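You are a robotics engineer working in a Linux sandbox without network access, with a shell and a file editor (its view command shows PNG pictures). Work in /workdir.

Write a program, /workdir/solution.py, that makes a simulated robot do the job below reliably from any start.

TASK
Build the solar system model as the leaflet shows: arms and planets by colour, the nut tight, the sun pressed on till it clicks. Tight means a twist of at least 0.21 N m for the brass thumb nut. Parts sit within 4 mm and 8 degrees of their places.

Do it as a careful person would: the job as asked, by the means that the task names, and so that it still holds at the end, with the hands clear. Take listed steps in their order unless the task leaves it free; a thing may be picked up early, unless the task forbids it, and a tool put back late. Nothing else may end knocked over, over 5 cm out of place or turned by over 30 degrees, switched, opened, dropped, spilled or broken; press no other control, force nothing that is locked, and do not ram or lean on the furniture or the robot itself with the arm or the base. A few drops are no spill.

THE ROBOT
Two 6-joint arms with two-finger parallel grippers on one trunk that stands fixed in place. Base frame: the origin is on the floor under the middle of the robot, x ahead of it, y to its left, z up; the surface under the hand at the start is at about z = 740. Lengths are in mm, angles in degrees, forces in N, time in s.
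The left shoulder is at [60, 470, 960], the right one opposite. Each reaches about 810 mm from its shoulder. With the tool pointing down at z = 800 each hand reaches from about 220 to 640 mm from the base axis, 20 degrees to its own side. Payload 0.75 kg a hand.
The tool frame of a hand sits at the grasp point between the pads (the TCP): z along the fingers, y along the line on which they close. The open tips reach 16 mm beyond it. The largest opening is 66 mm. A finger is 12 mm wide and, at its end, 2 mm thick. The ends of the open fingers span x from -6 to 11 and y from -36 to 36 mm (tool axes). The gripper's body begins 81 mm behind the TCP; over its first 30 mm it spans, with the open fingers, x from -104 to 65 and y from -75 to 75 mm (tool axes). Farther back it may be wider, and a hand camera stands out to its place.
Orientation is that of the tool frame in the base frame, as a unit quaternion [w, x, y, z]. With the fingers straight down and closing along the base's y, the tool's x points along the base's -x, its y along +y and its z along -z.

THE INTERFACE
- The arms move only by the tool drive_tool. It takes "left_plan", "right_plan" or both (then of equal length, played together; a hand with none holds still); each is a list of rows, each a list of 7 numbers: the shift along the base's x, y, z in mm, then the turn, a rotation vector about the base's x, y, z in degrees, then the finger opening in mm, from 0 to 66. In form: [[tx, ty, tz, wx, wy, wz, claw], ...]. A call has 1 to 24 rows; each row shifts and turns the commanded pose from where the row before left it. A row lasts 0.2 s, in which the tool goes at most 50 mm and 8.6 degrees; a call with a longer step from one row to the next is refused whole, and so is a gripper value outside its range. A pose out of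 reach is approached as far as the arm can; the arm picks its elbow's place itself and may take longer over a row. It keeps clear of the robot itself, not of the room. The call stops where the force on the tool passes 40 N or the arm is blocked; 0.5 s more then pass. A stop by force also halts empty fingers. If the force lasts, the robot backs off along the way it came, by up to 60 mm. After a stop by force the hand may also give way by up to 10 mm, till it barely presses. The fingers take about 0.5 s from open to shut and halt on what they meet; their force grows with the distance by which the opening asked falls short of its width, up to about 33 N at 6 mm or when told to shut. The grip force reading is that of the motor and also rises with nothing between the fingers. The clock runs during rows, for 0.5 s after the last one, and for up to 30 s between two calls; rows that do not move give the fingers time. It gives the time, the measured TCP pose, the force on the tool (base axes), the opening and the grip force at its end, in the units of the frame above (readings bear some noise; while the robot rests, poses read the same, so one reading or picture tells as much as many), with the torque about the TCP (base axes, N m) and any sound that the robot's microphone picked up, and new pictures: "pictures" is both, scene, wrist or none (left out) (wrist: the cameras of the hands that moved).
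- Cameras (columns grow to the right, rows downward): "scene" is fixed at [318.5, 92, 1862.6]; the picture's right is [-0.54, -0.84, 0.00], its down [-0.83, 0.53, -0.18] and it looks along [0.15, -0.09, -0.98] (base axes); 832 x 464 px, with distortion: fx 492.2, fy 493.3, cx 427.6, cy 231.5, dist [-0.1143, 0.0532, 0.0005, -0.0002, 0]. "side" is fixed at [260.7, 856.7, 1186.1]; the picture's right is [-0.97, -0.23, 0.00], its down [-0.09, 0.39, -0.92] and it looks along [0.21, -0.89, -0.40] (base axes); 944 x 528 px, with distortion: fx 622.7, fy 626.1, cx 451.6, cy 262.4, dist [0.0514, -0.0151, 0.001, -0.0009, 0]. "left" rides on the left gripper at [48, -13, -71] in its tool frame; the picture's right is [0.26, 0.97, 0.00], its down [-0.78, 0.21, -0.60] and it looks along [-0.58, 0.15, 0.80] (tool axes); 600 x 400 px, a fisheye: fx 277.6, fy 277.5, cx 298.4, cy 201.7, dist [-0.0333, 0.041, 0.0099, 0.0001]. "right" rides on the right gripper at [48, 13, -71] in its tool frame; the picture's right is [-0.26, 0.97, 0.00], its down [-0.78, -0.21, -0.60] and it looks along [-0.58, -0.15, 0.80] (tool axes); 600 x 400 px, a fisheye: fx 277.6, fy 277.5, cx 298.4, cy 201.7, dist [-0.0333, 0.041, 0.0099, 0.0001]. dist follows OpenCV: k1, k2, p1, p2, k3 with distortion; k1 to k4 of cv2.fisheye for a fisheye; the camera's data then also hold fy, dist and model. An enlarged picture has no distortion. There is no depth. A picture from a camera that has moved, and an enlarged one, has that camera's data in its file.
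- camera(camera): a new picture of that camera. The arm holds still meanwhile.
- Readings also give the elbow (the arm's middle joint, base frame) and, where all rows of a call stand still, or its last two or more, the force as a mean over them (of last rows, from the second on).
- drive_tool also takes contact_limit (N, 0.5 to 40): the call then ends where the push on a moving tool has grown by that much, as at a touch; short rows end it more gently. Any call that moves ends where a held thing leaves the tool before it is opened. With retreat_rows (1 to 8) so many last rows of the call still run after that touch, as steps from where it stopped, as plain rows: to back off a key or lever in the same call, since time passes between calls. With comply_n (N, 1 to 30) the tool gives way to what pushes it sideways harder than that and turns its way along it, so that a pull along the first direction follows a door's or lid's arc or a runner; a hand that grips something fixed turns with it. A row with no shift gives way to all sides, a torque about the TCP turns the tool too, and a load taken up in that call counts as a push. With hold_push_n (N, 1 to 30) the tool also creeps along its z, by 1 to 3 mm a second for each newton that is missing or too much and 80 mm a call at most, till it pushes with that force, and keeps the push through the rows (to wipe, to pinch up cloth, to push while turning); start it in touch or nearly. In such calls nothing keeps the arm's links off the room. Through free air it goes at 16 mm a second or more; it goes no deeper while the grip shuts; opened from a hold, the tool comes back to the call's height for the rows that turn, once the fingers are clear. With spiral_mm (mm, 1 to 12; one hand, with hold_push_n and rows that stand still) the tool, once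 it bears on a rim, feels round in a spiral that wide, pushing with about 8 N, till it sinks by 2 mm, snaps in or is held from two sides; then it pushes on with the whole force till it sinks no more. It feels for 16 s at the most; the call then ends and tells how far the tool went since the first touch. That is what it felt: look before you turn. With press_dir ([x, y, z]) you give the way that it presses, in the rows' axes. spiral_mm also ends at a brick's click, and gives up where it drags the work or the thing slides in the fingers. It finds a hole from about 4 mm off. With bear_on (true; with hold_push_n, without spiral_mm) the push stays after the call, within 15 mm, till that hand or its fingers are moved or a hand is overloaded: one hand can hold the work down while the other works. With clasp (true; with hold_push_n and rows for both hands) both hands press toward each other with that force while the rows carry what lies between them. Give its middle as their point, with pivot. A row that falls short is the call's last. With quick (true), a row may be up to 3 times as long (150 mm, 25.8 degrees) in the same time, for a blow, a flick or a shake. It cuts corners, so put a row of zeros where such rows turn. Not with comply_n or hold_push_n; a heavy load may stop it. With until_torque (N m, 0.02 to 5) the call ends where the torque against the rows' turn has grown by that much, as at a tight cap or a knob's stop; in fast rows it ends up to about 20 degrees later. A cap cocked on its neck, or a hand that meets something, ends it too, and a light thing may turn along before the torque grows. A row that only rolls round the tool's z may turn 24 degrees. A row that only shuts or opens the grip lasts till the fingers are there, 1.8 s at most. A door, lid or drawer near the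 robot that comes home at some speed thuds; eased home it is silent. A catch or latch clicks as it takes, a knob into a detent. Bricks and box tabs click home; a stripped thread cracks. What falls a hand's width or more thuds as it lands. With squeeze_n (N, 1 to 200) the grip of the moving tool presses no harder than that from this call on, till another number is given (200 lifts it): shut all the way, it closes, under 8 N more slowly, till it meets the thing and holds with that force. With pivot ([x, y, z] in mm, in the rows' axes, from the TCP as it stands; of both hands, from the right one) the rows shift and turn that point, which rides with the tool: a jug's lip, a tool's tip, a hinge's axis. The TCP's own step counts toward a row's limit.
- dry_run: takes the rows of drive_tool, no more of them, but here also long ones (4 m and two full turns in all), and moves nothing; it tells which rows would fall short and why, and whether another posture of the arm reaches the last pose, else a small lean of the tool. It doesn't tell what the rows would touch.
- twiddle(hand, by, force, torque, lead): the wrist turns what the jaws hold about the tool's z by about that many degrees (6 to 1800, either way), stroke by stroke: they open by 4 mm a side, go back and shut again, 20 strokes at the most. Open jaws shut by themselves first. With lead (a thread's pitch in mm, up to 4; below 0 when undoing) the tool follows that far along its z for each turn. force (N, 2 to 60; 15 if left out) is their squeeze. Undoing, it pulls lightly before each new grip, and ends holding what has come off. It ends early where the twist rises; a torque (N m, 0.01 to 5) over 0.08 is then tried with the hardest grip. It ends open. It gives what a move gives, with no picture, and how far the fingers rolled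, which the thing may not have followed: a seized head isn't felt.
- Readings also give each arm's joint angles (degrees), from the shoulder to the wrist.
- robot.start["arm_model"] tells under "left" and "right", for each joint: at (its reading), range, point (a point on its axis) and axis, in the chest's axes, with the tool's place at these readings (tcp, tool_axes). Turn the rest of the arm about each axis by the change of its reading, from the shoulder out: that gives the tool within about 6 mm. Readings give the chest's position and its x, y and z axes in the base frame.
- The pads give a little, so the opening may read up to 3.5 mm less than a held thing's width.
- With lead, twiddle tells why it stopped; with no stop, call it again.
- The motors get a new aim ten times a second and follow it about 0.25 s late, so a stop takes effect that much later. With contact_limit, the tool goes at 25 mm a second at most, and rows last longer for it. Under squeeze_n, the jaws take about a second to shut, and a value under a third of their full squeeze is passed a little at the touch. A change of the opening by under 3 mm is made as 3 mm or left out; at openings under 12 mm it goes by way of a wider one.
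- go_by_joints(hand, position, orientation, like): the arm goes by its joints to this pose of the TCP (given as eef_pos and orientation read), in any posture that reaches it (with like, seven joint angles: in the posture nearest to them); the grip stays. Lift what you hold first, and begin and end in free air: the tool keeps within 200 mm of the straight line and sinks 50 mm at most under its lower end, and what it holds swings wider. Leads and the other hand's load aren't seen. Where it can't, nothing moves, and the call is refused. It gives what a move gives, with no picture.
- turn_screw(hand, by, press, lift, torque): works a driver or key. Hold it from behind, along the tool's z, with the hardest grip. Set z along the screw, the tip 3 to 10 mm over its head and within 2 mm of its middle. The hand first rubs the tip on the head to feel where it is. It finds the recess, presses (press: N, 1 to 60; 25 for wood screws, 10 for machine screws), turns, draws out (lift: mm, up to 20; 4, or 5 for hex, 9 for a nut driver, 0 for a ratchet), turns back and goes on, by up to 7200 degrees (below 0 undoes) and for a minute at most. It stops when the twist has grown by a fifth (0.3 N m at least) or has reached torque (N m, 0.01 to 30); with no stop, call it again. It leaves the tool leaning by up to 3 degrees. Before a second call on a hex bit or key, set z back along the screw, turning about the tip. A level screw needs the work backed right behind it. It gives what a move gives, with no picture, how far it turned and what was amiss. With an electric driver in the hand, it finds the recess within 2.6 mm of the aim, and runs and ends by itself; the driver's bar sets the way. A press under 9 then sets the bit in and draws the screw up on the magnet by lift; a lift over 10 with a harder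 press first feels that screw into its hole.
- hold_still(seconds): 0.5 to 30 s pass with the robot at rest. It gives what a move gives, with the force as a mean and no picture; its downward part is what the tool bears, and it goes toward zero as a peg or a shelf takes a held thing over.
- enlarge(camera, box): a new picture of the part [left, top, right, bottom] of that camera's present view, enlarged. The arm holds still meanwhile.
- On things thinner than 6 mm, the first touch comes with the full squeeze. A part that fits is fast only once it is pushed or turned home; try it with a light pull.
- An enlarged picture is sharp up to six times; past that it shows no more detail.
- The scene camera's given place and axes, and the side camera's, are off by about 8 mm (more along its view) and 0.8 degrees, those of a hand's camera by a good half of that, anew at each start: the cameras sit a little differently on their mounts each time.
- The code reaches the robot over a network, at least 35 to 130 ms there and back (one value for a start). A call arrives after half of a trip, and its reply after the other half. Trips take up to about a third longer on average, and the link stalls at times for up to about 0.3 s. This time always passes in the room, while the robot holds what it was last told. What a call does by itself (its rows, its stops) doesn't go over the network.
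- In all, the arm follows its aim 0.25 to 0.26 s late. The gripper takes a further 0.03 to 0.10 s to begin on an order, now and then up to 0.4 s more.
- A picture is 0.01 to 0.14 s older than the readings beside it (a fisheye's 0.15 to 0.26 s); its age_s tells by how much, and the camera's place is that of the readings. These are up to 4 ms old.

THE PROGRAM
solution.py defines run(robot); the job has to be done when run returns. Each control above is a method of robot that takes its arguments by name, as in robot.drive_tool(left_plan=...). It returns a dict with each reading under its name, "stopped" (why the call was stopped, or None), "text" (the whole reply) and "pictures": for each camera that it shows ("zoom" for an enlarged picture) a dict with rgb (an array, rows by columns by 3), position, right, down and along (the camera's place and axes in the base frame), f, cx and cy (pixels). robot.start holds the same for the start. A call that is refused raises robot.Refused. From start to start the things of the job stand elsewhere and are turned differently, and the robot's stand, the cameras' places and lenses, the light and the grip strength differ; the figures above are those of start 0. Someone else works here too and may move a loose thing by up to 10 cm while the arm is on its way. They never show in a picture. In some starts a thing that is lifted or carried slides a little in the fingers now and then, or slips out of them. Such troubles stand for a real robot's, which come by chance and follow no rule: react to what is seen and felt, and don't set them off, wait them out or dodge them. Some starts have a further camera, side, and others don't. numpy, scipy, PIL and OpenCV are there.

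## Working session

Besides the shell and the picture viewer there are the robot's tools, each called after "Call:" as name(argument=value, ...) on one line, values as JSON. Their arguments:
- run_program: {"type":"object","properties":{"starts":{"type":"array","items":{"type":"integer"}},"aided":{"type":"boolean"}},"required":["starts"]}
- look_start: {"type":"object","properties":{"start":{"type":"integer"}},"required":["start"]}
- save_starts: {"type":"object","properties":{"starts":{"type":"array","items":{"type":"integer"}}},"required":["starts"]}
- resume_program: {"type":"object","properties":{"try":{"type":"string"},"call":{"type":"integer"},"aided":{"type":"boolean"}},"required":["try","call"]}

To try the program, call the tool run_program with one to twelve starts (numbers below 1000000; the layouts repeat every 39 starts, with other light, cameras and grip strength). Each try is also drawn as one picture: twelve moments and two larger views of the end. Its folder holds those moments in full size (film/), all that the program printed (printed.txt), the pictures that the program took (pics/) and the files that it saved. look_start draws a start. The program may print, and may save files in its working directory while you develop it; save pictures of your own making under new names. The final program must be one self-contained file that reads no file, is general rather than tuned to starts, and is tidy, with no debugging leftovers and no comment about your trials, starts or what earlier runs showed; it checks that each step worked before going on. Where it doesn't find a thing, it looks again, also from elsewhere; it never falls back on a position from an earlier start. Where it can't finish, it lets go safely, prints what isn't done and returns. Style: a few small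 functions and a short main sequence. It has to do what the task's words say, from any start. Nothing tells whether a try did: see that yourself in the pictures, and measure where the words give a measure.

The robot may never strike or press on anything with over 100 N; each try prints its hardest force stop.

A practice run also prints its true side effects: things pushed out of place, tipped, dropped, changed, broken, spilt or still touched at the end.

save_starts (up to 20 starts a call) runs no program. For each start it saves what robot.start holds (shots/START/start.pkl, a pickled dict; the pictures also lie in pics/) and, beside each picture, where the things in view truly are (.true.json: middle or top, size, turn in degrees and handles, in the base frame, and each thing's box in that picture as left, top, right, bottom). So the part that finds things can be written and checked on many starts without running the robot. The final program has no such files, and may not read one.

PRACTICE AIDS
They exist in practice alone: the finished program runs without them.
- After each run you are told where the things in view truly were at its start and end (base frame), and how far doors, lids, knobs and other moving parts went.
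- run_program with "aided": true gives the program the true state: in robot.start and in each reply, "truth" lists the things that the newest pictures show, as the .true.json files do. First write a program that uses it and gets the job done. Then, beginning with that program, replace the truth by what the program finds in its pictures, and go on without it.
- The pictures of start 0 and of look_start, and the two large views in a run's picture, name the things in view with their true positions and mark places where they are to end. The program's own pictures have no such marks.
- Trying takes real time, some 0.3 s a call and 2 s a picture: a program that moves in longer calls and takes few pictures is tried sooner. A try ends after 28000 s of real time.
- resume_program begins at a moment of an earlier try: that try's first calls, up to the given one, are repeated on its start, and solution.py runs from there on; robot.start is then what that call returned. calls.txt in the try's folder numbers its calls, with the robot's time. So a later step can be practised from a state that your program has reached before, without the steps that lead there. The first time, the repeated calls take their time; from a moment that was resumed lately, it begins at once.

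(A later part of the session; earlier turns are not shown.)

```bash
cd /workdir && cat src/l_nut.py src/m_main.py
```

```text
# ---------------------------------------------------------------- the nut and the sun
TIGHT = .26  # N m at the wrist: the twist asked for, and a margin for the friction of the joint and the noise of its reading
STROKES = [(first, length) for length in (275, 190, 110) for first in range(-145, 140 - length, 42)]  # the wrist's rolls, in degrees


def steadying_hold(hand, avoid):
    """The hold at an arm of the model, as far out as can be, by which a hand keeps the base from turning."""
    bench, found = hand.bench, []
    turns = [rot(lean * Y) @ facing(yaw) for lean in range(-24, 80, 6) for yaw in (0, 180)]
    for arm in bench.arms():
        points = [arm.tip - [back, 0, BAR / 2] for back in (1, 12, 35) if arm.tip[0] - back > 28]
        choices = [Grasp(pose(point - R @ [2, 0, 11], R), point, 12, 300 / (SOCKET_RING + point[0])) for point in points for R in turns]
        found += holds(hand, choices, arm.T[None], 0., Room(bench.solids(arm) + bench.walls() + bench.snags + avoid), (8, 5), lambda grasp: TABLE + 15)
    return cheapest(found)


def swept(hand, T, first, length):
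    """Solids that cover a hand at the nut while its wrist rolls through a stroke."""
    rolls = np.arange(first - 10, first + length + 25, 25) - hand.side * hand.solve(T)[5]
    bracket = box([-119, -38, -153], [-42, 38, -81], 'black')
    body = [rod(95, -225, -60, 'black'), rod(65, -60, 16, 'black'), *(bracket.moved(turn(roll * Z)) for roll in rolls)]
    return hand.solids(T, OPEN)[-2:] + placed(body, T)


def nut_holds(bench):
    """One hand's hold round the nut, the other hand's hold that steadies the base, and the stroke that the two leave free."""
    nut, best, least = bench.parts['nut'], None, np.inf
    for hand in bench.hands:
        hold = hold_from_above(hand, nut, (9 + nut.offset(nut.goal)[2]) * Z, 3 * Z, 46, 0)
        for first, length in STROKES:
            if hold.cost + 700 / length + 4 < least:
                steady = steadying_hold(hand.other, swept(hand, hold.T @ hold.grasp.G, first, length))
                cost = hold.cost + 700 / length + min(steady.cost, 30)
                best, least = ((hold, steady, (first, length)), cost) if cost < least else (best, least)
    if best is None:
        raise Trouble('no hand gets at the nut')
    note('nut holds', least, brief(best[0]), brief(best[1]), best[2])
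    return best


def wind_back(hand, nut, first):
    """Opens the fingers round the nut and rolls them back to where a stroke begins."""
    middle = at(nut.goal, 18.5 * Z)
    hand.set_opening(52)
    hand.line_to(pose(middle, hand.T[:3, :3]), within=5, tries=2, point=0 * Z, mm=8)
    hand.roll(first - hand.side * hand.joints()[5], 23)
    hand.line_to(pose(middle, axes(-Z, hand.T[:3, 0])), within=1.5, tries=4, point=0 * Z, mm=8)


def grip(hand, least, most, what):
    """Shuts the fingers on something whose width lies between two values."""
    hand.set_opening(0)
    note('grip', what, hand.T[:3, 3] - hand.bench.parts['nut'].goal[:3, 3], angle(hand.T[:3, 2], -Z), hand.reads('finger_gap'))
    if not least < hand.reads('finger_gap') < most:
        raise Trouble(f'the {hand.name} hand missed the {what}')


def pull_tight(hand):
    """Turns the nut by small steps until the pads slip on it, which shows as the hand wandering off. Returns the greatest twist."""
    start, twists = hand.T[:2, 3], [0.]
    while len(twists) < 10 and norm(hand.T[:2, 3] - start) < 3:
        hand.roll(2, 1.5, rest=2)
        twists.append(hand.twist())
        note('twist', hand.twist(), hand.joints()[5], hand.reads('finger_gap'), hand.T[:2, 3] - start)
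    hand.roll(-2, 1.5)
    return max(twists)


def screw_down(hand, nut, first, length):
    """Runs the nut down its thread, stroke by stroke, and pulls it as tight as the grip allows."""
    twists = []
    for _ in range(12 + 4500 // length):
        wind_back(hand, nut, first)
        grip(hand, 25, 32, 'nut')
        if twists and twists[-1] > TIGHT / 2:
            twists.append(pull_tight(hand))
        else:
            twists = [TIGHT] * bool(hand.roll(length, 6, until_torque=.12)['stopped'])
        note('stroke', hand.joints()[5], hand.twist(), hand.T[:3, 3] - nut.goal[:3, 3], angle(hand.T[:3, 2], -Z), hand.reads('finger_gap'))
        if len(twists) > 3 and max(twists[1:]) > TIGHT:
            return
    raise Trouble('the nut does not get tight')


def tighten(bench):
    """Tightens the nut, with the other hand holding the base if it can, and sees that the nut is down on the disc."""
    nut = bench.parts['nut']
    hold, steady, (first, length) = nut_holds(bench)
    park(steady.hand)
    approach(hold)
    wind_back(hold.hand, nut, first)
    helpers = [steady] * (steady.T is not None)
    for each in helpers:
        approach(each)
        grip(each.hand, 8, 15, 'arm')
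    screw_down(hold.hand, nut, first, length)
    for each in [hold] + helpers:
        each.hand.set_opening(each.opening)
    for each in helpers + [hold]:
        withdraw(each.hand)
    park(steady.hand)
    if seen_rise(bench, nut) > 2:
        raise Trouble('the nut has stuck above the disc')
    nut.fast = True


def seen_rise(bench, part):
    """How high over its seat a part that is on the post is seen to stand."""
    locate_base(bench)
    hand, views = bench.free_hand(part.centre), []
    for _ in range(2):
        views.append(look(hand, part, views))
    on, views = sight_support(bench, part, views)
    T, score, _ = sight_seated(views, part, on)
    note('seen rise', part.name, score, gap_between(on @ part.seat, T))
    if score < .2:
        raise Trouble(f'the {part.name} is not to be seen on the post')
    part.put(part.on.T @ inv(on) @ T, part.on)
    return part.rise(part.goal)


def click_sun(bench):
    """Presses the sun until it clicks, or is seen to be down all the way."""
    sun = bench.parts['sun']
    clicked = press(bench, sun, (8, 14, 20, 26, 30))
    if seen_rise(bench, sun) > 2 + 2 * clicked:
        raise Trouble('the sun does not click home')
    sun.fast = True


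# ---------------------------------------------------------------- the job
ORDER = ['mars', 'earth', 'venus', 'mercury', 'neptune', 'uranus', 'saturn', 'jupiter']  # as in the leaflet


def back_off(hand):
    """Gets a hand up and out of whatever it was doing."""
    if hand.held is hand.bench.base:
        let_go(hand, 11)
    if hand.held:
        hand.line_to(above_clutter(hand, hand.T, Z), within=8, tries=2, mm=12)
    elif hand.T[2, 3] < CLUTTER + 100 or hand.other.held:
        hand.set_opening(max(hand.opening, hand.reads('finger_gap') + 14 * (hand.opening == 0)))
        withdraw(hand)


def recover(bench, afresh):
    """Gets the hands clear and makes out where the base is; to begin afresh, a held part is laid down."""
    for hand in sorted(bench.hands, key=lambda hand: bool(hand.held)):
        back_off(hand)
    for hand in bench.hands * 2 * any(hand.held for hand in bench.hands):
        with contextlib.suppress(Trouble):
            park(hand)
    if bench.site is not None:
        locate_base(bench)
    for hand in bench.hands:
        if hand.held and afresh:
            set_down(hand)


def persist(step, bench, *arguments):
    """Does a step, and after any trouble recovers and tries it again."""
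    bench.snags, bench.hands[0].failures, bench.hands[1].failures = [], [], []
    for attempt in range(10):
        try:
            if attempt:
                recover(bench, attempt % 3 == 0)
            return step(bench, *arguments)
        except (Trouble, ValueError, IndexError) as trouble:
            note('TROUBLE', trouble)
            reason = trouble
            for hand in bench.hands:
                hand.failures.append(hand.T)
    raise Hopeless(reason)


def survey(bench):
    """Calibrates both hands on the base, which must not move meanwhile, and picks out all parts from above."""
    base_from_above(bench)
    before = bench.base.T
    for hand in bench.hands:
        calibrate(hand)
        park(hand)
    views = base_from_above(bench)
    if norm(gap_between(before, bench.base.T)) > 3:
        raise Trouble('the base was moved during the calibration')
    map_table(bench, views[0])
    pick_out(bench, [part for part in bench.parts.values() if part.on], views)
    save(bench, 'survey')


def take_stock(bench):
    """Looks closely at the boards and at all parts, and chooses where to build the model."""
    for board in bench.boards:
        persist(locate_board, bench, board)
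    for part in sorted(bench.loose(), key=lambda part: part.centre[1]) + [part for part in bench.parts.values() if part.local is None]:
        persist(locate, bench, part)
    save(bench, 'located')
    bench.site = choose_site(bench)


def make_room(bench):
    """Moves the loose parts out of the model's way, and the base to its site if it is not there."""
    for attempt in range(4):
        for part in in_the_way(bench):
            persist(clear_away, bench, part)
        if norm(bench.base.T[:3, 3] - bench.site) < 32 or attempt == 3:
            break
        persist(drag_base, bench)


def put_on(bench, names):
    """Puts these parts on the model in their order, and again any that is then not seen in its place."""
    parts = [bench.parts[name] for name in names]
    for _ in range(3):
        missing = [part for part in parts if not part.seated]
        for part in missing:
            if part.kind == 'arm':
                make_room(bench)
            persist(install, bench, part)
            save(bench, part.name)
        if missing and len(parts) > 2:
            persist(look_over, bench, parts)
    for part in parts:
        if not part.seated:
            persist(install, bench, part)


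def line_up(bench):
    """Straightens the arms that have been pushed askew, and sees that all is still in its place."""
    names = ORDER + ['ring']
    for _ in range(4):
        crooked = [arm for arm in bench.arms() if norm(askew(arm)) > 2.5]
        for arm in crooked:
            persist(straighten, bench, arm)
        if crooked:
            persist(look_over, bench, [bench.parts[name] for name in names])
            put_on(bench, names)
    for arm in [arm for arm in bench.arms() if norm(askew(arm)) > 4]:
        raise Hopeless(f'the {arm.name} stays askew')


def clear_hands(bench):
    """Lays down whatever the hands still hold, and takes them away."""
    for step in (back_off, set_down, set_down, park):
        for hand in bench.hands:
            if hand.held or step is not set_down:
                with contextlib.suppress(Trouble):
                    step(hand)


def build(bench):
    persist(survey, bench)
    take_stock(bench)
    put_on(bench, [name + ' arm' for name in ORDER])
    put_on(bench, ['clamp disc', 'nut'])
    persist(tighten, bench)
    put_on(bench, ['sun'])
    persist(click_sun, bench)
    put_on(bench, ORDER + ['ring'])
    line_up(bench)


def run(robot):
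    bench = Bench(robot)
    try:
        build(bench)
        print('The model is built.')
    except Hopeless as reason:
        print(f'The model is not finished, because {reason}.')
        print('Not fitted:', ', '.join(part.name for part in bench.parts.values() if part.on and not part.seated) or 'nothing')
        print('Not made fast:', ', '.join(part.name for part in bench.parts.values() if not part.fast) or 'nothing')
    clear_hands(bench)
```

```bash
cd /workdir && cat src/i_look.py
```

```text
# ---------------------------------------------------------------- looking
def table_edge(view):
    """How far ahead the table begins: where the floor's colour ends."""
    x, y = np.meshgrid(np.arange(STAND, 420), np.arange(-450., 450, 15))
    floor = BELIEF[PAINT['floor'], view.cell(view.pixels(np.stack([x, y, 0 * x + TABLE], -1)))].sum(0)
    return x[0, (floor - floor.max() / 4).cumsum().argmax()]


def patches(mask):
    """The outlines of the large patches of a mask, the largest last."""
    outlines = sorted(cv2.findContours(mask.view(np.uint8), cv2.RETR_EXTERNAL, cv2.CHAIN_APPROX_SIMPLE)[0], key=cv2.contourArea)
    return [line for line in outlines[:-1] if cv2.contourArea(line) > 150] + outlines[-1:]


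def map_table(bench, view):
    """Notes roughly where the two boards lie, and how far each place of the table is from its rim."""
    places = np.stack(np.meshgrid(bench.edge + np.arange(-5., 440, 10), np.arange(-750., 750, 10), [TABLE]), -1)[:, :, 0]
    pixels = view.pixels(places)
    table, wood = (BELIEF[PAINT[paint], view.cell(pixels)] * view.inside(pixels) for paint in ('table', 'wood'))
    for patch in patches(wood > np.maximum(table, .5)):
        middle, _, yaw = cv2.minAreaRect(places[patch[:, 0, 1], patch[:, 0, 0], :2].astype(np.float32))
        bench.boards[int(middle[1] < 0)].put(pose([*middle, TABLE], rot(((yaw + 45) % 90 - 45) * Z)))
    if any(board.local is None for board in bench.boards):
        raise Trouble('a board is not to be seen from above')
    top = cv2.fillConvexPoly(np.zeros(table.shape, np.uint8), cv2.convexHull(np.vstack(patches(table > .5))), 1)
    top[:, [0, -1]] = top[[0, -1]] = 0
    bench.places, bench.rim = places.reshape(-1, 3), 10 * cv2.distanceTransform(top, cv2.DIST_L2, 5).ravel() - 5


def overview(bench):
    """Parks both hands and joins enlarged views from above into one sharp picture of the table, at a pixel to the mm."""
    for hand in bench.hands:
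        park(hand)
    whole = View(bench.call('camera', camera='scene')['pictures']['scene'])
    bench.edge, eye = table_edge(whole), whole.T[:3, 3]
    y, x = np.meshgrid(np.arange(640., -640, -1), np.arange(bench.edge + 470, STAND - 30, -1))
    points = np.stack([x, y, 0 * x + TABLE], -1)
    rgb, tiles = np.zeros(points.shape, np.float32), np.clip(whole.pixels(points) // (whole.size / 3), 0, 2) @ [1, 3]
    for tile in np.unique(tiles):
        frame = np.clip((np.array([[-.03], [1.03]]) + [tile % 3, tile // 3]) * whole.size / 3, 0, whole.size - 1).astype(int)
        zoom = bench.call('enlarge', camera='scene', box=frame.ravel().tolist())['pictures']['zoom']
        rgb[tiles == tile] = sample(zoom['rgb'], View(zoom).pixels(points[tiles == tile]))
    view = View(dict(rgb=rgb, position=eye, along=-Z, right=-Y, f=eye[2] - TABLE, cx=y[0, 0] - eye[1], cy=x[0, 0] - eye[0]))
    keep(view)
    return [view]


def sweep(bench):
    """Wide views of all the table with the hands' cameras."""
    views = []
    for y, x in ((400, 110), (400, 300), (130, 300), (130, 110), (-130, 110), (-130, 300), (-400, 300), (-400, 110)):
        place = np.array([bench.edge + x, y, TABLE])
        hand, points = bench.free_hand(place), place + 120 * np.array([X, Y, -X, -Y])
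        travel(hand, vantage(hand, points, hand.other.solids(), lambda sights, q: (angle(sights, -Z) / 30) ** 2, (280, 400)), rest=3)
        views.append(hand.picture(place, 190))
    return views


def pick_out(bench, parts, views):
    """Notes where each of the parts shows best in views of the table; a place counts for less
    where another part accounts for what is seen, or where a closer look has failed before."""
    def worth(view, part, match):
        eye, points = view.T[:3, 3], at(match.T, part.core)
        covered = np.mean(cast(bench.solids(), eye, unit(points - eye))[0] >= 0)
        return match.score * (1 - .8 * covered) * .3 ** sum(norm(miss - at(match.T, part.middle)) < 25 for miss in part.misses)

    model, found = [s for part in bench.model() for s in placed(part.solids, part.T)], []
    for part in parts:
        part.put(None)
        found += [(view, part, match) for view in views for match in find([view], part, bench.on_table, model, 4)]
    while found:
        view, part, match = max(found, key=lambda sighting: worth(*sighting))
        note('picked out', part.name, worth(view, part, match), match.score, at(match.T, part.middle), int(angle(match.T[:3, 2], Z)))
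        if len(parts) == 1 or worth(view, part, match) > .1:
            part.put(match.T)
        found = [sighting for sighting in found if sighting[1] is not part]


def upright(T):
    return pose([*T[:2, 3], TABLE], rot(bearing(T[:3, 0]) * Z))


def find_base(view, base, fitted=()):
    """The base's pose from one view of all of it, and the share of its outline that is seen; fitted are the solids on it."""
    navy = np.argwhere(BELIEF[PAINT['navy']][view.cells[::3, ::3]] > .5)[:, ::-1] * 3
    places = view.on_level(navy, TABLE + 18)
    if len(places) < 50:
        return None, 0.
    middles = RANDOM.choice(places, 1500) + 62 * unit(RANDOM.normal(size=(1500, 3)) * [1, 1, 0])
    middle = middles[(np.abs(cdist(middles, RANDOM.choice(places, 1500)) - 63) < 16).sum(1).argmax()]
    guesses = upright(pose(middle)) @ base.spins
    T = fit([view], base.solids[:2], guesses[0], spread([8, 8, .1], .1), (), reaches([view], guesses[0], 10))[0]
    guesses = upright(T) @ base.spins
    T = guesses[glance([view], base, guesses).argmax()]
    T, _, share, _ = fit([view], base.solids, T, spread([3, 3, .1], [.1, .1, 4]), placed(fitted, T), reaches([view], T, 4))
    return upright(T), share


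def sight_base(view, base, reach):
    """The base's pose as a view shows it, its covariance and the share of its outline seen."""
    return fit([view], base.solids, slide(view, base.solids, base.T, (), reach)[0], spread(10, 4), (), (14, 10, 7, 4, 3))[:3]


def base_from_above(bench):
    """Notes the base's pose as the overview shows it, and returns the overview."""
    views = overview(bench)
    T, share = find_base(views[0], bench.base, bench.fitted())
    note('base from above', share, None if T is None else (T[:3, 3], bearing(T[:3, 0])))
    if share < .3:
        raise Trouble('the base is not to be seen from above')
    bench.base.put(T)
    return views


def calibrate(hand):
    """Looks at the base in many postures, and finds the arm's flaws from where it shows."""
    base, hand.sightings, failures = hand.bench.base, [], 0
    hand.set_flaws(np.zeros(42))
    while len(hand.sightings) < 12:
        known = np.array([sighting[0].joints for sighting in hand.sightings] or [hand.joints() + 90])
        rough = len(hand.sightings) < 2

        def wish(sights, q):
            return 2 * (angle(sights, -Z) > 58) - cdist(q * [4, 3, 2, 1, 1, .6], known * [4, 3, 2, 1, 1, .6]).min(1) / 25

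        travel(hand, vantage(hand, at(base.T, base.core), [], wish, (190, 380), 90 if rough else 45), rest=3)
        view = hand.picture(at(base.T, 30 * Z), 135 if rough else 100)
        T, covariance, share = sight_base(view, base, 60 if rough else 20)
        note('calibrate', hand.name, share, gap_between(base.T, T))
        failures = 0 if share > .37 else failures + 1
        if failures == 3:
            raise Trouble(f'the {hand.name} camera does not make out the base')
        if not failures:
            hand.cast = view.cast
            hand.sightings.append((view, inv(view.T) @ T, base.T, np.linalg.inv(np.linalg.cholesky(covariance + spread(.2, .08)))))
            hand.find_flaws()
    hand.sightings = []


def sameness(sights, points, views):
    """The cost of lines of sight to the points that are like those of earlier views."""
    return sum(2.5 * np.exp(-(angle(sights, points.mean(0) - view.T[:3, 3]) / 40) ** 2) for view in views)


def look(hand, part, earlier=(), span=(170, 280)):
    """A view of a part from a side that differs from those of the earlier views."""
    bench, T, hand.opening = hand.bench, part.T, OPEN
    points = at(T, part.core)

    def wish(sights, q):
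        along = np.abs(sights @ T[:3, 0]) if part.kind == 'arm' else 0
        return ((angle(sights, -Z) - 42) / 22) ** 2 + along + sameness(sights, points, earlier)

    travel(hand, vantage(hand, points, bench.solids(part) + bench.walls()[:1] + hand.other.solids(), wish, span), rest=3)
    return hand.picture(at(T, part.middle), part.size + 22)


def locate_base(bench):
    """Makes out the base's pose afresh with a free hand's camera; if need be it is first looked for from above."""
    base, views = bench.base, []
    for count in range(6):
        if count == 3:
            base_from_above(bench)
        views.append(look(bench.free_hand(base.centre), base, views, (220, 330)))
        T, share = find_base(views[-1], base, bench.fitted())
        note('locate base', share, None if T is None else gap_between(base.T, T))
        if share > .47 - .03 * count:
            return base.put(T)
    raise Trouble('the base is not to be seen')


def locate_board(bench, board):
    """Makes out a board's pose with a hand's camera."""
    hand, views = bench.free_hand(board.centre), []
    for _ in range(3):
        views.append(look(hand, board, views, (330, 430)))
    T = fit(views, board.solids[:1], board.T, spread([8, 8, 2], [.3, .3, 3]), bench.solids(), reaches(views, board.T, 12))[0]
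    note('board', gap_between(board.T, T))
    board.put(upright(T))


def outdone(bench, part, T, views):
    """Whether another part is known to be where this one seems to be, and suits the views better."""
    for other in bench.loose() + bench.model():
        if other is not part and np.mean(distances(placed(other.solids, other.T), at(T, part.core)) < 0) > .25:
            ours, theirs = (refine(views, each, place, about_middle(each, place, 2, 3), bench.solids(part, other)).score
                            for each, place in ((part, T), (other, other.T)))
            note('contest', part.name, ours, other.name, theirs)
            if theirs > ours:
                return True
    return False


def sight_loose(bench, part, views, centre):
    """The best match in close views for a part that lies near a centre, stands where it is thought to be or is on its seat."""
    hiders, guesses = bench.solids(part), [part.T] + [part.goal for on in bench.model() if on is part.on]
    found = find(views, part, lambda places: np.linalg.norm(places - centre, axis=1) < part.size + 60, hiders)
    found += [track(views, part, T, about_middle(part, T, 3, 5), hiders) for T in guesses if norm(at(T, part.middle) - centre) < 120]
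    for match in sorted(found, key=lambda match: -match.score):
        if not outdone(bench, part, match.T, views):
            return aim_stem(views, part, match, hiders)
    return Match(part.T, 0.)


def look_closely(bench, part):
    """Notes a loose part's pose as close views show it, and returns these; none if it is not where it is thought to be."""
    hand, centre, views = bench.free_hand(part.centre), part.centre, []
    for count in range(1, 5):
        views = views[-2:] + [look(hand, part, views)]
        if count > 1:
            T, score, plain = sight_loose(bench, part, views, centre)
            note('locate', part.name, count, score, at(T, part.middle), int(angle(T[:3, 2], Z)), norm(at(T, part.middle) - part.centre))
            if score > .15:
                part.put(T)
            if score > .5 - .08 * count and (plain or count == 4):
                return views
            if score < .04 * count - .03:
                break
    part.misses.append(centre)


def locate(bench, part):
    """Finds a loose part, where it was or else anywhere on the table. Returns close views that show it."""
    for search in (None, overview, overview, sweep, overview, sweep):
        if search:
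            pick_out(bench, [part], search(bench))
        if part.local is not None and (views := look_closely(bench, part)):
            part.misses = []
            return views
    raise Hopeless(f'the {part.name} is nowhere to be seen')


def sight_arm(views, parts, prior, hiders):
    """The pose of an arm with the parts on it, the share of their outline seen, and the views shifted to agree on it.
    An arm may swivel in its socket; by how much it has is noted."""
    arm, found = parts[0], []
    tops = [s for part in parts[1:] for s in placed(part.solids, inv(arm.T) @ part.T)]
    swivels = np.degrees(np.arange(-20, 21, 5) / arm.tip[0])
    for guess in [arm.T, *(arm.goal @ turn(swivel * Z) for swivel in swivels[np.abs(swivels) < 8])]:
        T, _, share, shifted = fit(views, arm.solids + tops, guess, prior, hiders, reaches(views, guess @ pose(arm.tip), 4))
        found.append((share * overlap(shifted, arm, T, placed(tops, T) + hiders), T, share, shifted))
        if found[0][0] > .4:
            break
    note('  arm', arm.name, [(round(f[0], 2), round(f[2], 2), round(at(inv(arm.goal) @ f[1], arm.tip)[1], 1)) for f in found])
    _, T, share, shifted = max(found, key=lambda sighting: sighting[0])
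    if share > .25:
        arm.put(arm.goal @ turn(bearing(at(inv(arm.goal) @ T, arm.tip)) * Z), arm.on)
    return T, share, shifted


def look_over(bench, parts):
    """Looks at the model from above. It notes how the arms have swivelled; parts that do not show in their places count as loose again."""
    view, base = overview(bench)[0], bench.base
    view.slack = 4
    T, _, _, views = fit([view], base.solids, base.T, spread(.1, [.1, .1, 1]), placed(bench.fitted(), base.T))
    views[0].slack = .3
    base.put(upright(T))
    for arm in bench.arms():
        sight_arm(views, bench.load(arm), spread([1, 1, .3], [.1, .1, 2]), bench.solids(*bench.load(arm)))
    note('look over', {part.name: round(overlap(views, part, part.T, bench.solids(part)), 2) for part in parts})
    for part in [part for part in parts if overlap(views, part, part.T, bench.solids(part)) < .3]:
        part.put(part.T)
```

```bash
cd /workdir && cat src/j_skills.py
```

```text
# ---------------------------------------------------------------- handling
def above_clutter(hand, T, way):
    """The tool pose, moved back along a direction, at which the hand and what it holds are above the clutter."""
    lowest = min([at(T, 16 * Z)[2] - 8] + [at(T @ part.local, part.skin)[:, 2].min() for part in [hand.held] if part])
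    length = max((CLUTTER + MARGIN - lowest) / way[2], 40)
    return next((pose(k * way) @ T for k in np.linspace(length, 25, 8) if strain(hand.solve(pose(k * way) @ T)) < np.inf), T)


def withdraw(hand):
    """Draws the open hand back along its fingers."""
    T = hand.T
    hand.line_to(T @ pose(-18 * Z), within=4, tries=2, mm=9)
    hand.line_to(above_clutter(hand, T, -T[:3, 2]), within=8, tries=2)


def take(hand, part, grasp):
    """Shuts the fingers on a part, which they centre, and checks by their gap that they hold it."""
    T = part.T
    hand.set_opening(0)
    gap = hand.reads('finger_gap')
    note('gap', gap, grasp.width, gap_between(hand.T, T @ grasp.G))
    if not -5 < gap - grasp.width < 2.5:
        hand.set_opening(grasp.width + 14)
        raise snag(hand, 'fingers met something') if gap > grasp.width else Trouble(f'the {hand.name} hand missed the {part.name}')
    hand.held, part.grasp = part, grasp
    off = at(inv(hand.T) @ T, grasp.point) - at(inv(grasp.G), grasp.point)
    part.put(hand.T @ pose(off * [1, 0, 1]) @ inv(grasp.G), hand)


def close_in(hand, T):
    """Brings the open fingers along their length to a pose, unless they meet something on the way."""
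    hand.line_to(T @ pose(-13 * Z), within=1.5, tries=3, weights=(1, 1, .6, .5, .5, .5))
    hand.line_to(T, tries=1, mm=5)
    note('close in', hand.miss(T))
    if norm(hand.miss(T)[:3]) > 7 or hand.miss(T)[:3] @ T[:3, 2] > 4.5:
        raise snag(hand, 'fingers met something')
    hand.line_to(T, within=1.3, tries=3, mm=5, weights=(1, 1, 1, .4, .4, .4))


def snag(hand, what):
    """Notes that something unseen may stand at the fingertips."""
    hand.bench.snags += [ball(5, 0, 'unknown').moved(hand.T @ pose([3, s * hand.opening / 2, 14])) for s in (-1, 1)]
    return Trouble(f'the {hand.name} {what}')


def come_to(part, hold, views):
    """Brings the open fingers round a part, after a last look from close by. Returns the part's pose as it is seen."""
    hand, G = hold.hand, inv(part.T) @ hold.T @ hold.grasp.G
    hand.opening, hiders = hold.opening, hand.bench.solids(part)
    park(hand.other)
    travel(hand, above_clutter(hand, part.T @ G, -(part.T @ G)[:3, 2]))
    hand.line_to(part.T @ G @ pose(-30 * Z), within=2, rest=2)
    view = hand.picture(at(part.T, hold.grasp.point), min(part.size + 15, 55))
    T = refine([view] + views[-2:], part, part.T, about_middle(part, part.T, 3, 3), hiders, 3.).T
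    note('last look', overlap([view], part, T, hiders), gap_between(part.T, T))
    if overlap([view], part, T, hiders) < .3:
        raise Trouble(f'the {part.name} is no longer where it was')
    close_in(hand, T @ G)
    return T


def pick(part, hold, views):
    """Takes a part from where it rests and lifts it."""
    hand = hold.hand
    part.put(come_to(part, hold, views))
    take(hand, part, hold.grasp)
    start = hand.T
    hand.line_to(pose(22 * Z) @ start, within=4, tries=2, mm=8)
    hand.line_to(above_clutter(hand, start, Z), within=8, tries=2, mm=20)


def let_go(hand, play):
    part, hand.held = hand.held, None
    if part.carrier is hand:
        part.put(part.T)
    hand.set_opening(hand.reads('finger_gap') + 2 * play + 1)


def watch(hand, goal, earlier=()):
    """Puts the other hand where its camera sees the held part and the place that it is to go to, from a new side."""
    bench, part, other = hand.bench, hand.held, hand.other
    near, other.opening = part.core[np.linalg.norm(part.core - part.foot, axis=1) < 45], OPEN
    points, across = np.vstack([at(part.T, near), at(goal, near[::3]) + 4 * Z]), hand.T[:3, 1]

    def wish(sights, q):
        return ((angle(sights, -Z) - 65) / 20) ** 2 + (np.abs(sights @ across) - .7) ** 2 * 4 + sameness(sights, points, earlier)

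    final = goal @ inv(part.local)
    avoid = [s for back in (0, 70) for s in hand.solids(final @ pose(-back * Z), part.grasp.width + 12)]
    travel(other, vantage(other, points, bench.solids(part, part.on) + hand.solids(), wish, (150, 330), avoid=avoid), rest=3)


def in_hand(hand, part, mm, degrees):
    """Covariance of a held part's pose: it may have slid and turned between the pads."""
    J, R = np.eye(6), block_diag(hand.T[:3, :3], hand.T[:3, :3])
    J[:3, 3:] = np.radians(np.cross(np.eye(3), part.T[:3, :3] @ part.grasp.point))
    tilt = degrees if part.stemmed else degrees / 2
    return J @ R @ spread([mm, mm / 2, mm], [tilt, degrees, tilt]) @ R.T @ J.T


def sight_support(bench, part, views):
    """The pose of what a part goes on, and the views shifted to agree on it."""
    on, prior, hiders = part.on, spread([3, 3, 1.5], [.3, .3, 2]), placed(part.solids, part.T)
    below = [on.on, on] if part.kind == 'ring' else [on]
    views = [view.behind(bench.solids(part, *below)) for view in views]
    if on is bench.base:
        T, _, share, views = fit(views, on.solids, on.T, prior, hiders, reaches(views, part.T, 4))
    else:
        T, share, views = sight_arm(views, below, prior, hiders)
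    note('support', share, gap_between(below[0].T, T))
    if share < .25:
        raise Trouble(f'the {on.name} is not where it was')
    if on is bench.base:
        on.put(upright(T))
    for view in views:
        view.slack = .15
    return T @ inv(below[0].T) @ on.T, views


def shows_stem(view, part, T, goal):
    """Whether nothing hides a ball's stem or the pin that it is to go on."""
    eye, points = view.T[:3, 3], np.array([at(T, part.foot + 4 * Z), at(goal, part.foot + 4 * Z)])
    hiders = placed(part.solids[:1] + part.solids[2:], T) + view.hiders
    return (cast(hiders, eye, unit(points - eye))[1] > np.linalg.norm(points - eye, axis=1) - 6).all()


def measure(hand):
    """Makes out with both cameras how the hand holds its part, and where the part's seat is. Returns the latter.
    The other camera looks from further sides until a ball's stem shows plainly from two, or is seen to be on its pin."""
    bench, part = hand.bench, hand.held
    target, radius = at(part.T, part.foot), 60 if part.on is bench.base else 48
    pictures = [hand.picture(target, radius)]
    for count in range(3):
        if count:
            watch(hand, tool_for(part, part.goal, 0) @ part.local, pictures)
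        pictures.append(hand.other.picture(target, radius))
        on, views = sight_support(bench, part, pictures)
        hiders = placed(part.on.solids, on)
        T, _, plain = aim_stem(views, part, track(views, part, part.T, in_hand(hand, part, 2, 4), hiders), hiders, part.T)
        offset = at(T, part.foot) - at(on @ part.seat, part.foot)
        note('measure', _, gap_between(part.T, T), offset, sum(shows_stem(view, part, T, on @ part.seat) for view in views))
        if not part.stemmed or norm(offset * [2, 2, 1]) < 5 or plain and sum(shows_stem(view, part, T, on @ part.seat) for view in views) > 1:
            break
    part.put(T, hand)
    return on @ part.seat


def hand_over(giver, hold):
    """Passes the held part to the other hand."""
    part, taker, G = giver.held, hold.hand, hold.grasp.G
    T = meeting(present_hold(giver), hold)
    if T is None:
        raise Trouble(f'the hands find no place to pass the {part.name}')
    taker.opening = min(hold.grasp.width + 14, OPEN)
    travel(giver, T @ inv(part.local))
    giver.line_to(T @ inv(part.local), within=5)
    travel(taker, part.T @ G @ pose(-70 * Z))
    taker.line_to(part.T @ G @ pose(-35 * Z), within=2, rest=2)
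    views = [h.picture(at(part.T, hold.grasp.point), min(part.size + 15, 55)) for h in (taker, giver)]
    T = aim_stem(views, part, track(views, part, part.T, about_middle(part, part.T, 3, 4)), (), part.T).T
    note('handover look', gap_between(part.T, T))
    shifted = part.turned(T, part.T) > 15 or norm(at(T, hold.grasp.point) - at(part.T, hold.grasp.point)) > 15
    part.put(T, giver)
    if shifted:
        raise Trouble(f'the {part.name} has shifted in the fingers')
    close_in(taker, T @ G)
    take(taker, part, hold.grasp)
    let_go(giver, 6)
    giver.line_to(giver.T @ pose(-20 * Z), within=4, tries=2, mm=9)
    giver.line_to(giver.T @ pose(-60 * Z), within=8, tries=1)


def pass_on(part):
    """Passes a held part between the hands until it is held so that it can be seated; returns that hold."""
    for _ in range(6):
        hold = onward(part.carrier)
        if hold.hand is part.carrier:
            return hold
        hand_over(part.carrier, hold)
    raise Trouble(f'no grip will do to seat the {part.name}')


def tool_for(part, goal, lift):
    """The tool pose that holds the part so high over its goal; a round part keeps the way that it is turned."""
    if part.kind != 'arm':
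        goal = goal @ turn(rotvec(inv(goal) @ part.T) * Z)
    return pose(lift * Z) @ goal @ inv(part.local)


def bring(hold):
    """Carries the held part to a little above its seat, where the other hand's camera watches it."""
    hand, part = hold.hand, hold.hand.held
    park(hand.other)
    tool = pose((part.stroke + 11) * Z) @ hold.T @ inv(part.local)
    travel(hand, above_clutter(hand, tool, Z))
    hand.line_to(above_clutter(hand, tool, Z), within=5, tries=2)
    hand.line_to(tool, within=2, tries=2)
    watch(hand, hold.T)


def go_down(hand, goal, attempt):
    """Lines the held part up just over its seat and lowers it; it is pushed only where it does not plainly bear on a rim.
    Returns whether the hand has gone down as far as the part slides freely."""
    part = hand.held
    miss = hand.line_to(tool_for(part, goal, part.stroke + 2), within=.9, tries=7, point=at(part.local, part.foot), weights=(1, 1, .4, .3, .3, .3))
    note('hover', miss, part.offset(goal) - part.stroke * Z)
    if miss > 3:
        return False
    hand.along([pose((part.stroke - 6 - part.offset(goal)[2]) * Z) @ hand.T], mm=2)
    note('entry', part.offset(goal) - part.stroke * Z)
    on_rim = part.offset(goal)[2] > part.stroke - 3.5
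    if on_rim and attempt % 3 == 2 and not part.stemmed:
        hand.push(5, .6, spiral_mm=3)
    elif on_rim and norm(part.offset(goal)[:2]) > 2.4:
        return False
    for feel in range(3):
        if feel:
            hand.push(5, .6, spiral_mm=1)
        hand.push(5, .6 + max(part.offset(goal)[2] - part.proud, 0) / 11)
        note('pushed', part.offset(goal))
        if not part.proud + 5 < part.offset(goal)[2] < part.stroke - 12:
            break
    return part.offset(goal)[2] < part.proud + 5


def insert(hand):
    """Puts the held part on its seat, and sees that it is on before the hand lets go; after a miss it lifts it and tries again."""
    part, held, room = hand.held, hand.held.local, Room(hand.bench.solids(hand.held) + hand.bench.walls())
    for attempt in range(8):
        goal = measure(hand)
        if part.turned(part.local, held) > 12 or norm((part.local - held)[:3, 3]) > 8:
            raise Trouble(f'the {part.name} has shifted in the fingers')
        tool = tool_for(part, goal, 0)
        note('leeway', leeway(hand, room, tool, hand.solve(tool), part.grasp.width + 6))
        if leeway(hand, room, tool, hand.solve(tool), part.grasp.width + 6) < -1.5:
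            raise Trouble(f'the {hand.name} hand has no room to seat the {part.name}')
        if go_down(hand, goal, attempt) and part.rise(measure(hand)) < min(part.proud + 6, part.stroke - 5):
            return
        hand.line_to(pose((part.stroke + 6 - part.offset(goal)[2]) * Z) @ hand.T, within=3, tries=2, mm=6, rest=2)
    raise Trouble(f'the {part.name} does not go on to its seat')


def sight_seated(views, part, on):
    """The pose of a part that has been put on its seat but may not be down all the way; on is the pose of its support."""
    goal, hiders = on @ part.seat, placed(part.on.solids, on)
    prior = about_middle(part, goal, 2, 2)
    found = [refine(views, part, pose(rise * Z) @ goal, prior, hiders) for rise in np.arange(0, min(part.stroke, 16), 3.5)]
    found.append(track(views, part, pose(part.proud * Z) @ goal, prior, hiders))
    return aim_stem(views, part, max(found, key=lambda match: match.score), hiders, goal)


def seat(hold):
    """Brings the held part to its seat, lets go of it and notes where it is then seen."""
    hand, part, bench = hold.hand, hold.hand.held, hold.hand.bench
    bring(hold)
    insert(hand)
    let_go(hand, (hold.opening - hold.grasp.width) / 2)
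    withdraw(hand)
    views = [h.picture(at(part.goal, part.middle), min(part.size + 20, 70)) for h in bench.hands]
    on, views = sight_support(bench, part, views)
    T, score, _ = sight_seated(views, part, on)
    note('CHECK', part.name, score, gap_between(on @ part.seat, T))
    part.put(part.on.T @ inv(on) @ T)
    if score < .1:
        raise Trouble(f'the {part.name} is not to be seen in its place')


def hold_from_above(hand, part, point, tool_point, opening, lean):
    """The hold with a point of the tool at a point of a part on its seat; the fingers may lean by so many degrees."""
    choices = [Grasp(pose(point - R @ tool_point, R), point, opening - 2, angle(R[:, 2], -Z) / 6) for R in random_axes(200, lean)]
    room = Room(hand.bench.solids(part) + hand.bench.walls() + hand.bench.snags)
    return cheapest(holds(hand, choices, part.goal[None], 0., room, (1,), lambda grasp: TABLE))


def approach(hold):
    """Brings a hand's open fingers to a hold."""
    hand, T = hold.hand, hold.T @ hold.grasp.G
    hand.opening = hold.opening
    travel(hand, T @ pose(-70 * Z))
    hand.line_to(T @ pose(-45 * Z))
    close_in(hand, T)


def press(bench, part, forces):
    """Presses a part down with the fingertips, with one force after the other until it clicks. Returns whether it did."""
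    (level, gap), heard = part.crown, bench.clicks
    point = (level + part.offset(part.goal)[2] + 4) * Z
    hold = cheapest(hold_from_above(hand, part, point, [2.75, 0, 16], gap, 30) for hand in bench.hands)
    if hold.T is None:
        raise Trouble(f'no hand gets at the {part.name} from above')
    hand = hold.hand
    park(hand.other)
    approach(hold)
    for force in forces:
        if bench.clicks == heard:
            hand.push(force, 2)
            note('press', force, at(hand.T, [2.75, 0, 16]) - at(part.goal, level * Z), np.array(hand.reads('contact_force')), hand.reads('finger_gap'))
    hand.line_to(pose(15 * Z) @ hand.T, tries=1, mm=6)
    withdraw(hand)
    return bench.clicks > heard


def lying_over(bench, part):
    """The loose parts that would be lifted along with this one."""
    way = np.vstack([at(part.T, part.skin) + lift * Z for lift in (10, 18, 26)])
    return [other for other in bench.loose() if other is not part and distances(placed(other.solids, other.T), way).min() < -2]


def fetch(bench, part, views):
    """Picks a loose part up so that it can be seated; if no hand can, it is first laid where both get at it."""
    for other in lying_over(bench, part):
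        clear_away(bench, other)
        views = locate(bench, part)
    hold = plan(bench, part)
    if hold is None:
        clear_away(bench, part, bench.hands)
        raise Trouble(f'no hand can bring the {part.name} to its place')
    pick(part, hold, views)
    save(bench, part.name + ' picked')


def install(bench, part):
    """Gets a part from wherever it is on to its seat. A ball that rests with its middle over its pin can only be on that pin."""
    if not part.carrier:
        views = locate(bench, part)
        if norm((part.T - part.goal)[:3, 3]) < 25 and part.on is not bench.base:
            with contextlib.suppress(Trouble):
                sight_support(bench, part, views)
        if part.stemmed and norm((part.T - part.goal)[:3, 3]) < 7:
            part.put(pose(part.centre))
        if part.rise(part.goal) > part.stroke - 5:
            fetch(bench, part, views)
        elif part.rise(part.goal) > part.proud + 2.5 and part.crown:
            press(bench, part, (6,) if part.kind == 'ring' else (6, 12))
            locate(bench, part)
    if part.carrier:
        seat(pass_on(part))
    if part.rise(part.goal) > part.proud + 2.5:
        raise Trouble(f'the {part.name} does not sit in its place')
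    part.put(part.goal @ pose(part.rise(part.goal) * bool(part.proud) * Z), part.on)


def askew(arm):
    """How far an arm has swivelled, as the shift of its pin."""
    return at(arm.T, arm.tip) - at(arm.goal, arm.tip)


def straighten(bench, arm):
    """Swivels an arm back into line: the fingers shut on its planet, across the arm, where that ought to be."""
    top, back = bench.load(arm)[-1], pose(-askew(arm))
    choices = [grasp for grasp in grasps(bench.hands[0], top) if grasp.width > 15 and abs(grasp.G[1, 1]) > .9]
    room, found = Room(bench.solids(top) + bench.walls() + bench.snags), []
    for hand in bench.hands:
        ends = [holds(hand, choices, T[None], 0., room, (7, 4), lambda grasp: TABLE + 22) for T in (top.T, back @ top.T)]
        found += [a._replace(cost=a.cost + b.cost, opening=min(a.opening, b.opening)) for a, b in zip(*ends) if a.cost + b.cost < np.inf]
    if found:
        hold = cheapest(found)
        note('straighten', arm.name, askew(arm), brief(hold))
        hand, T = hold.hand, back @ come_to(top, hold, []) @ hold.grasp.G
        hand.line_to(T, within=.8, tries=4, mm=3, weights=(1, 1, .5, .3, .3, .3))
        hand.set_opening(0)
        note('centred', hand.miss(T), hand.reads('finger_gap'))
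        hand.set_opening(hold.opening)
        arm.put(arm.goal, arm.on)
        withdraw(hand)
```

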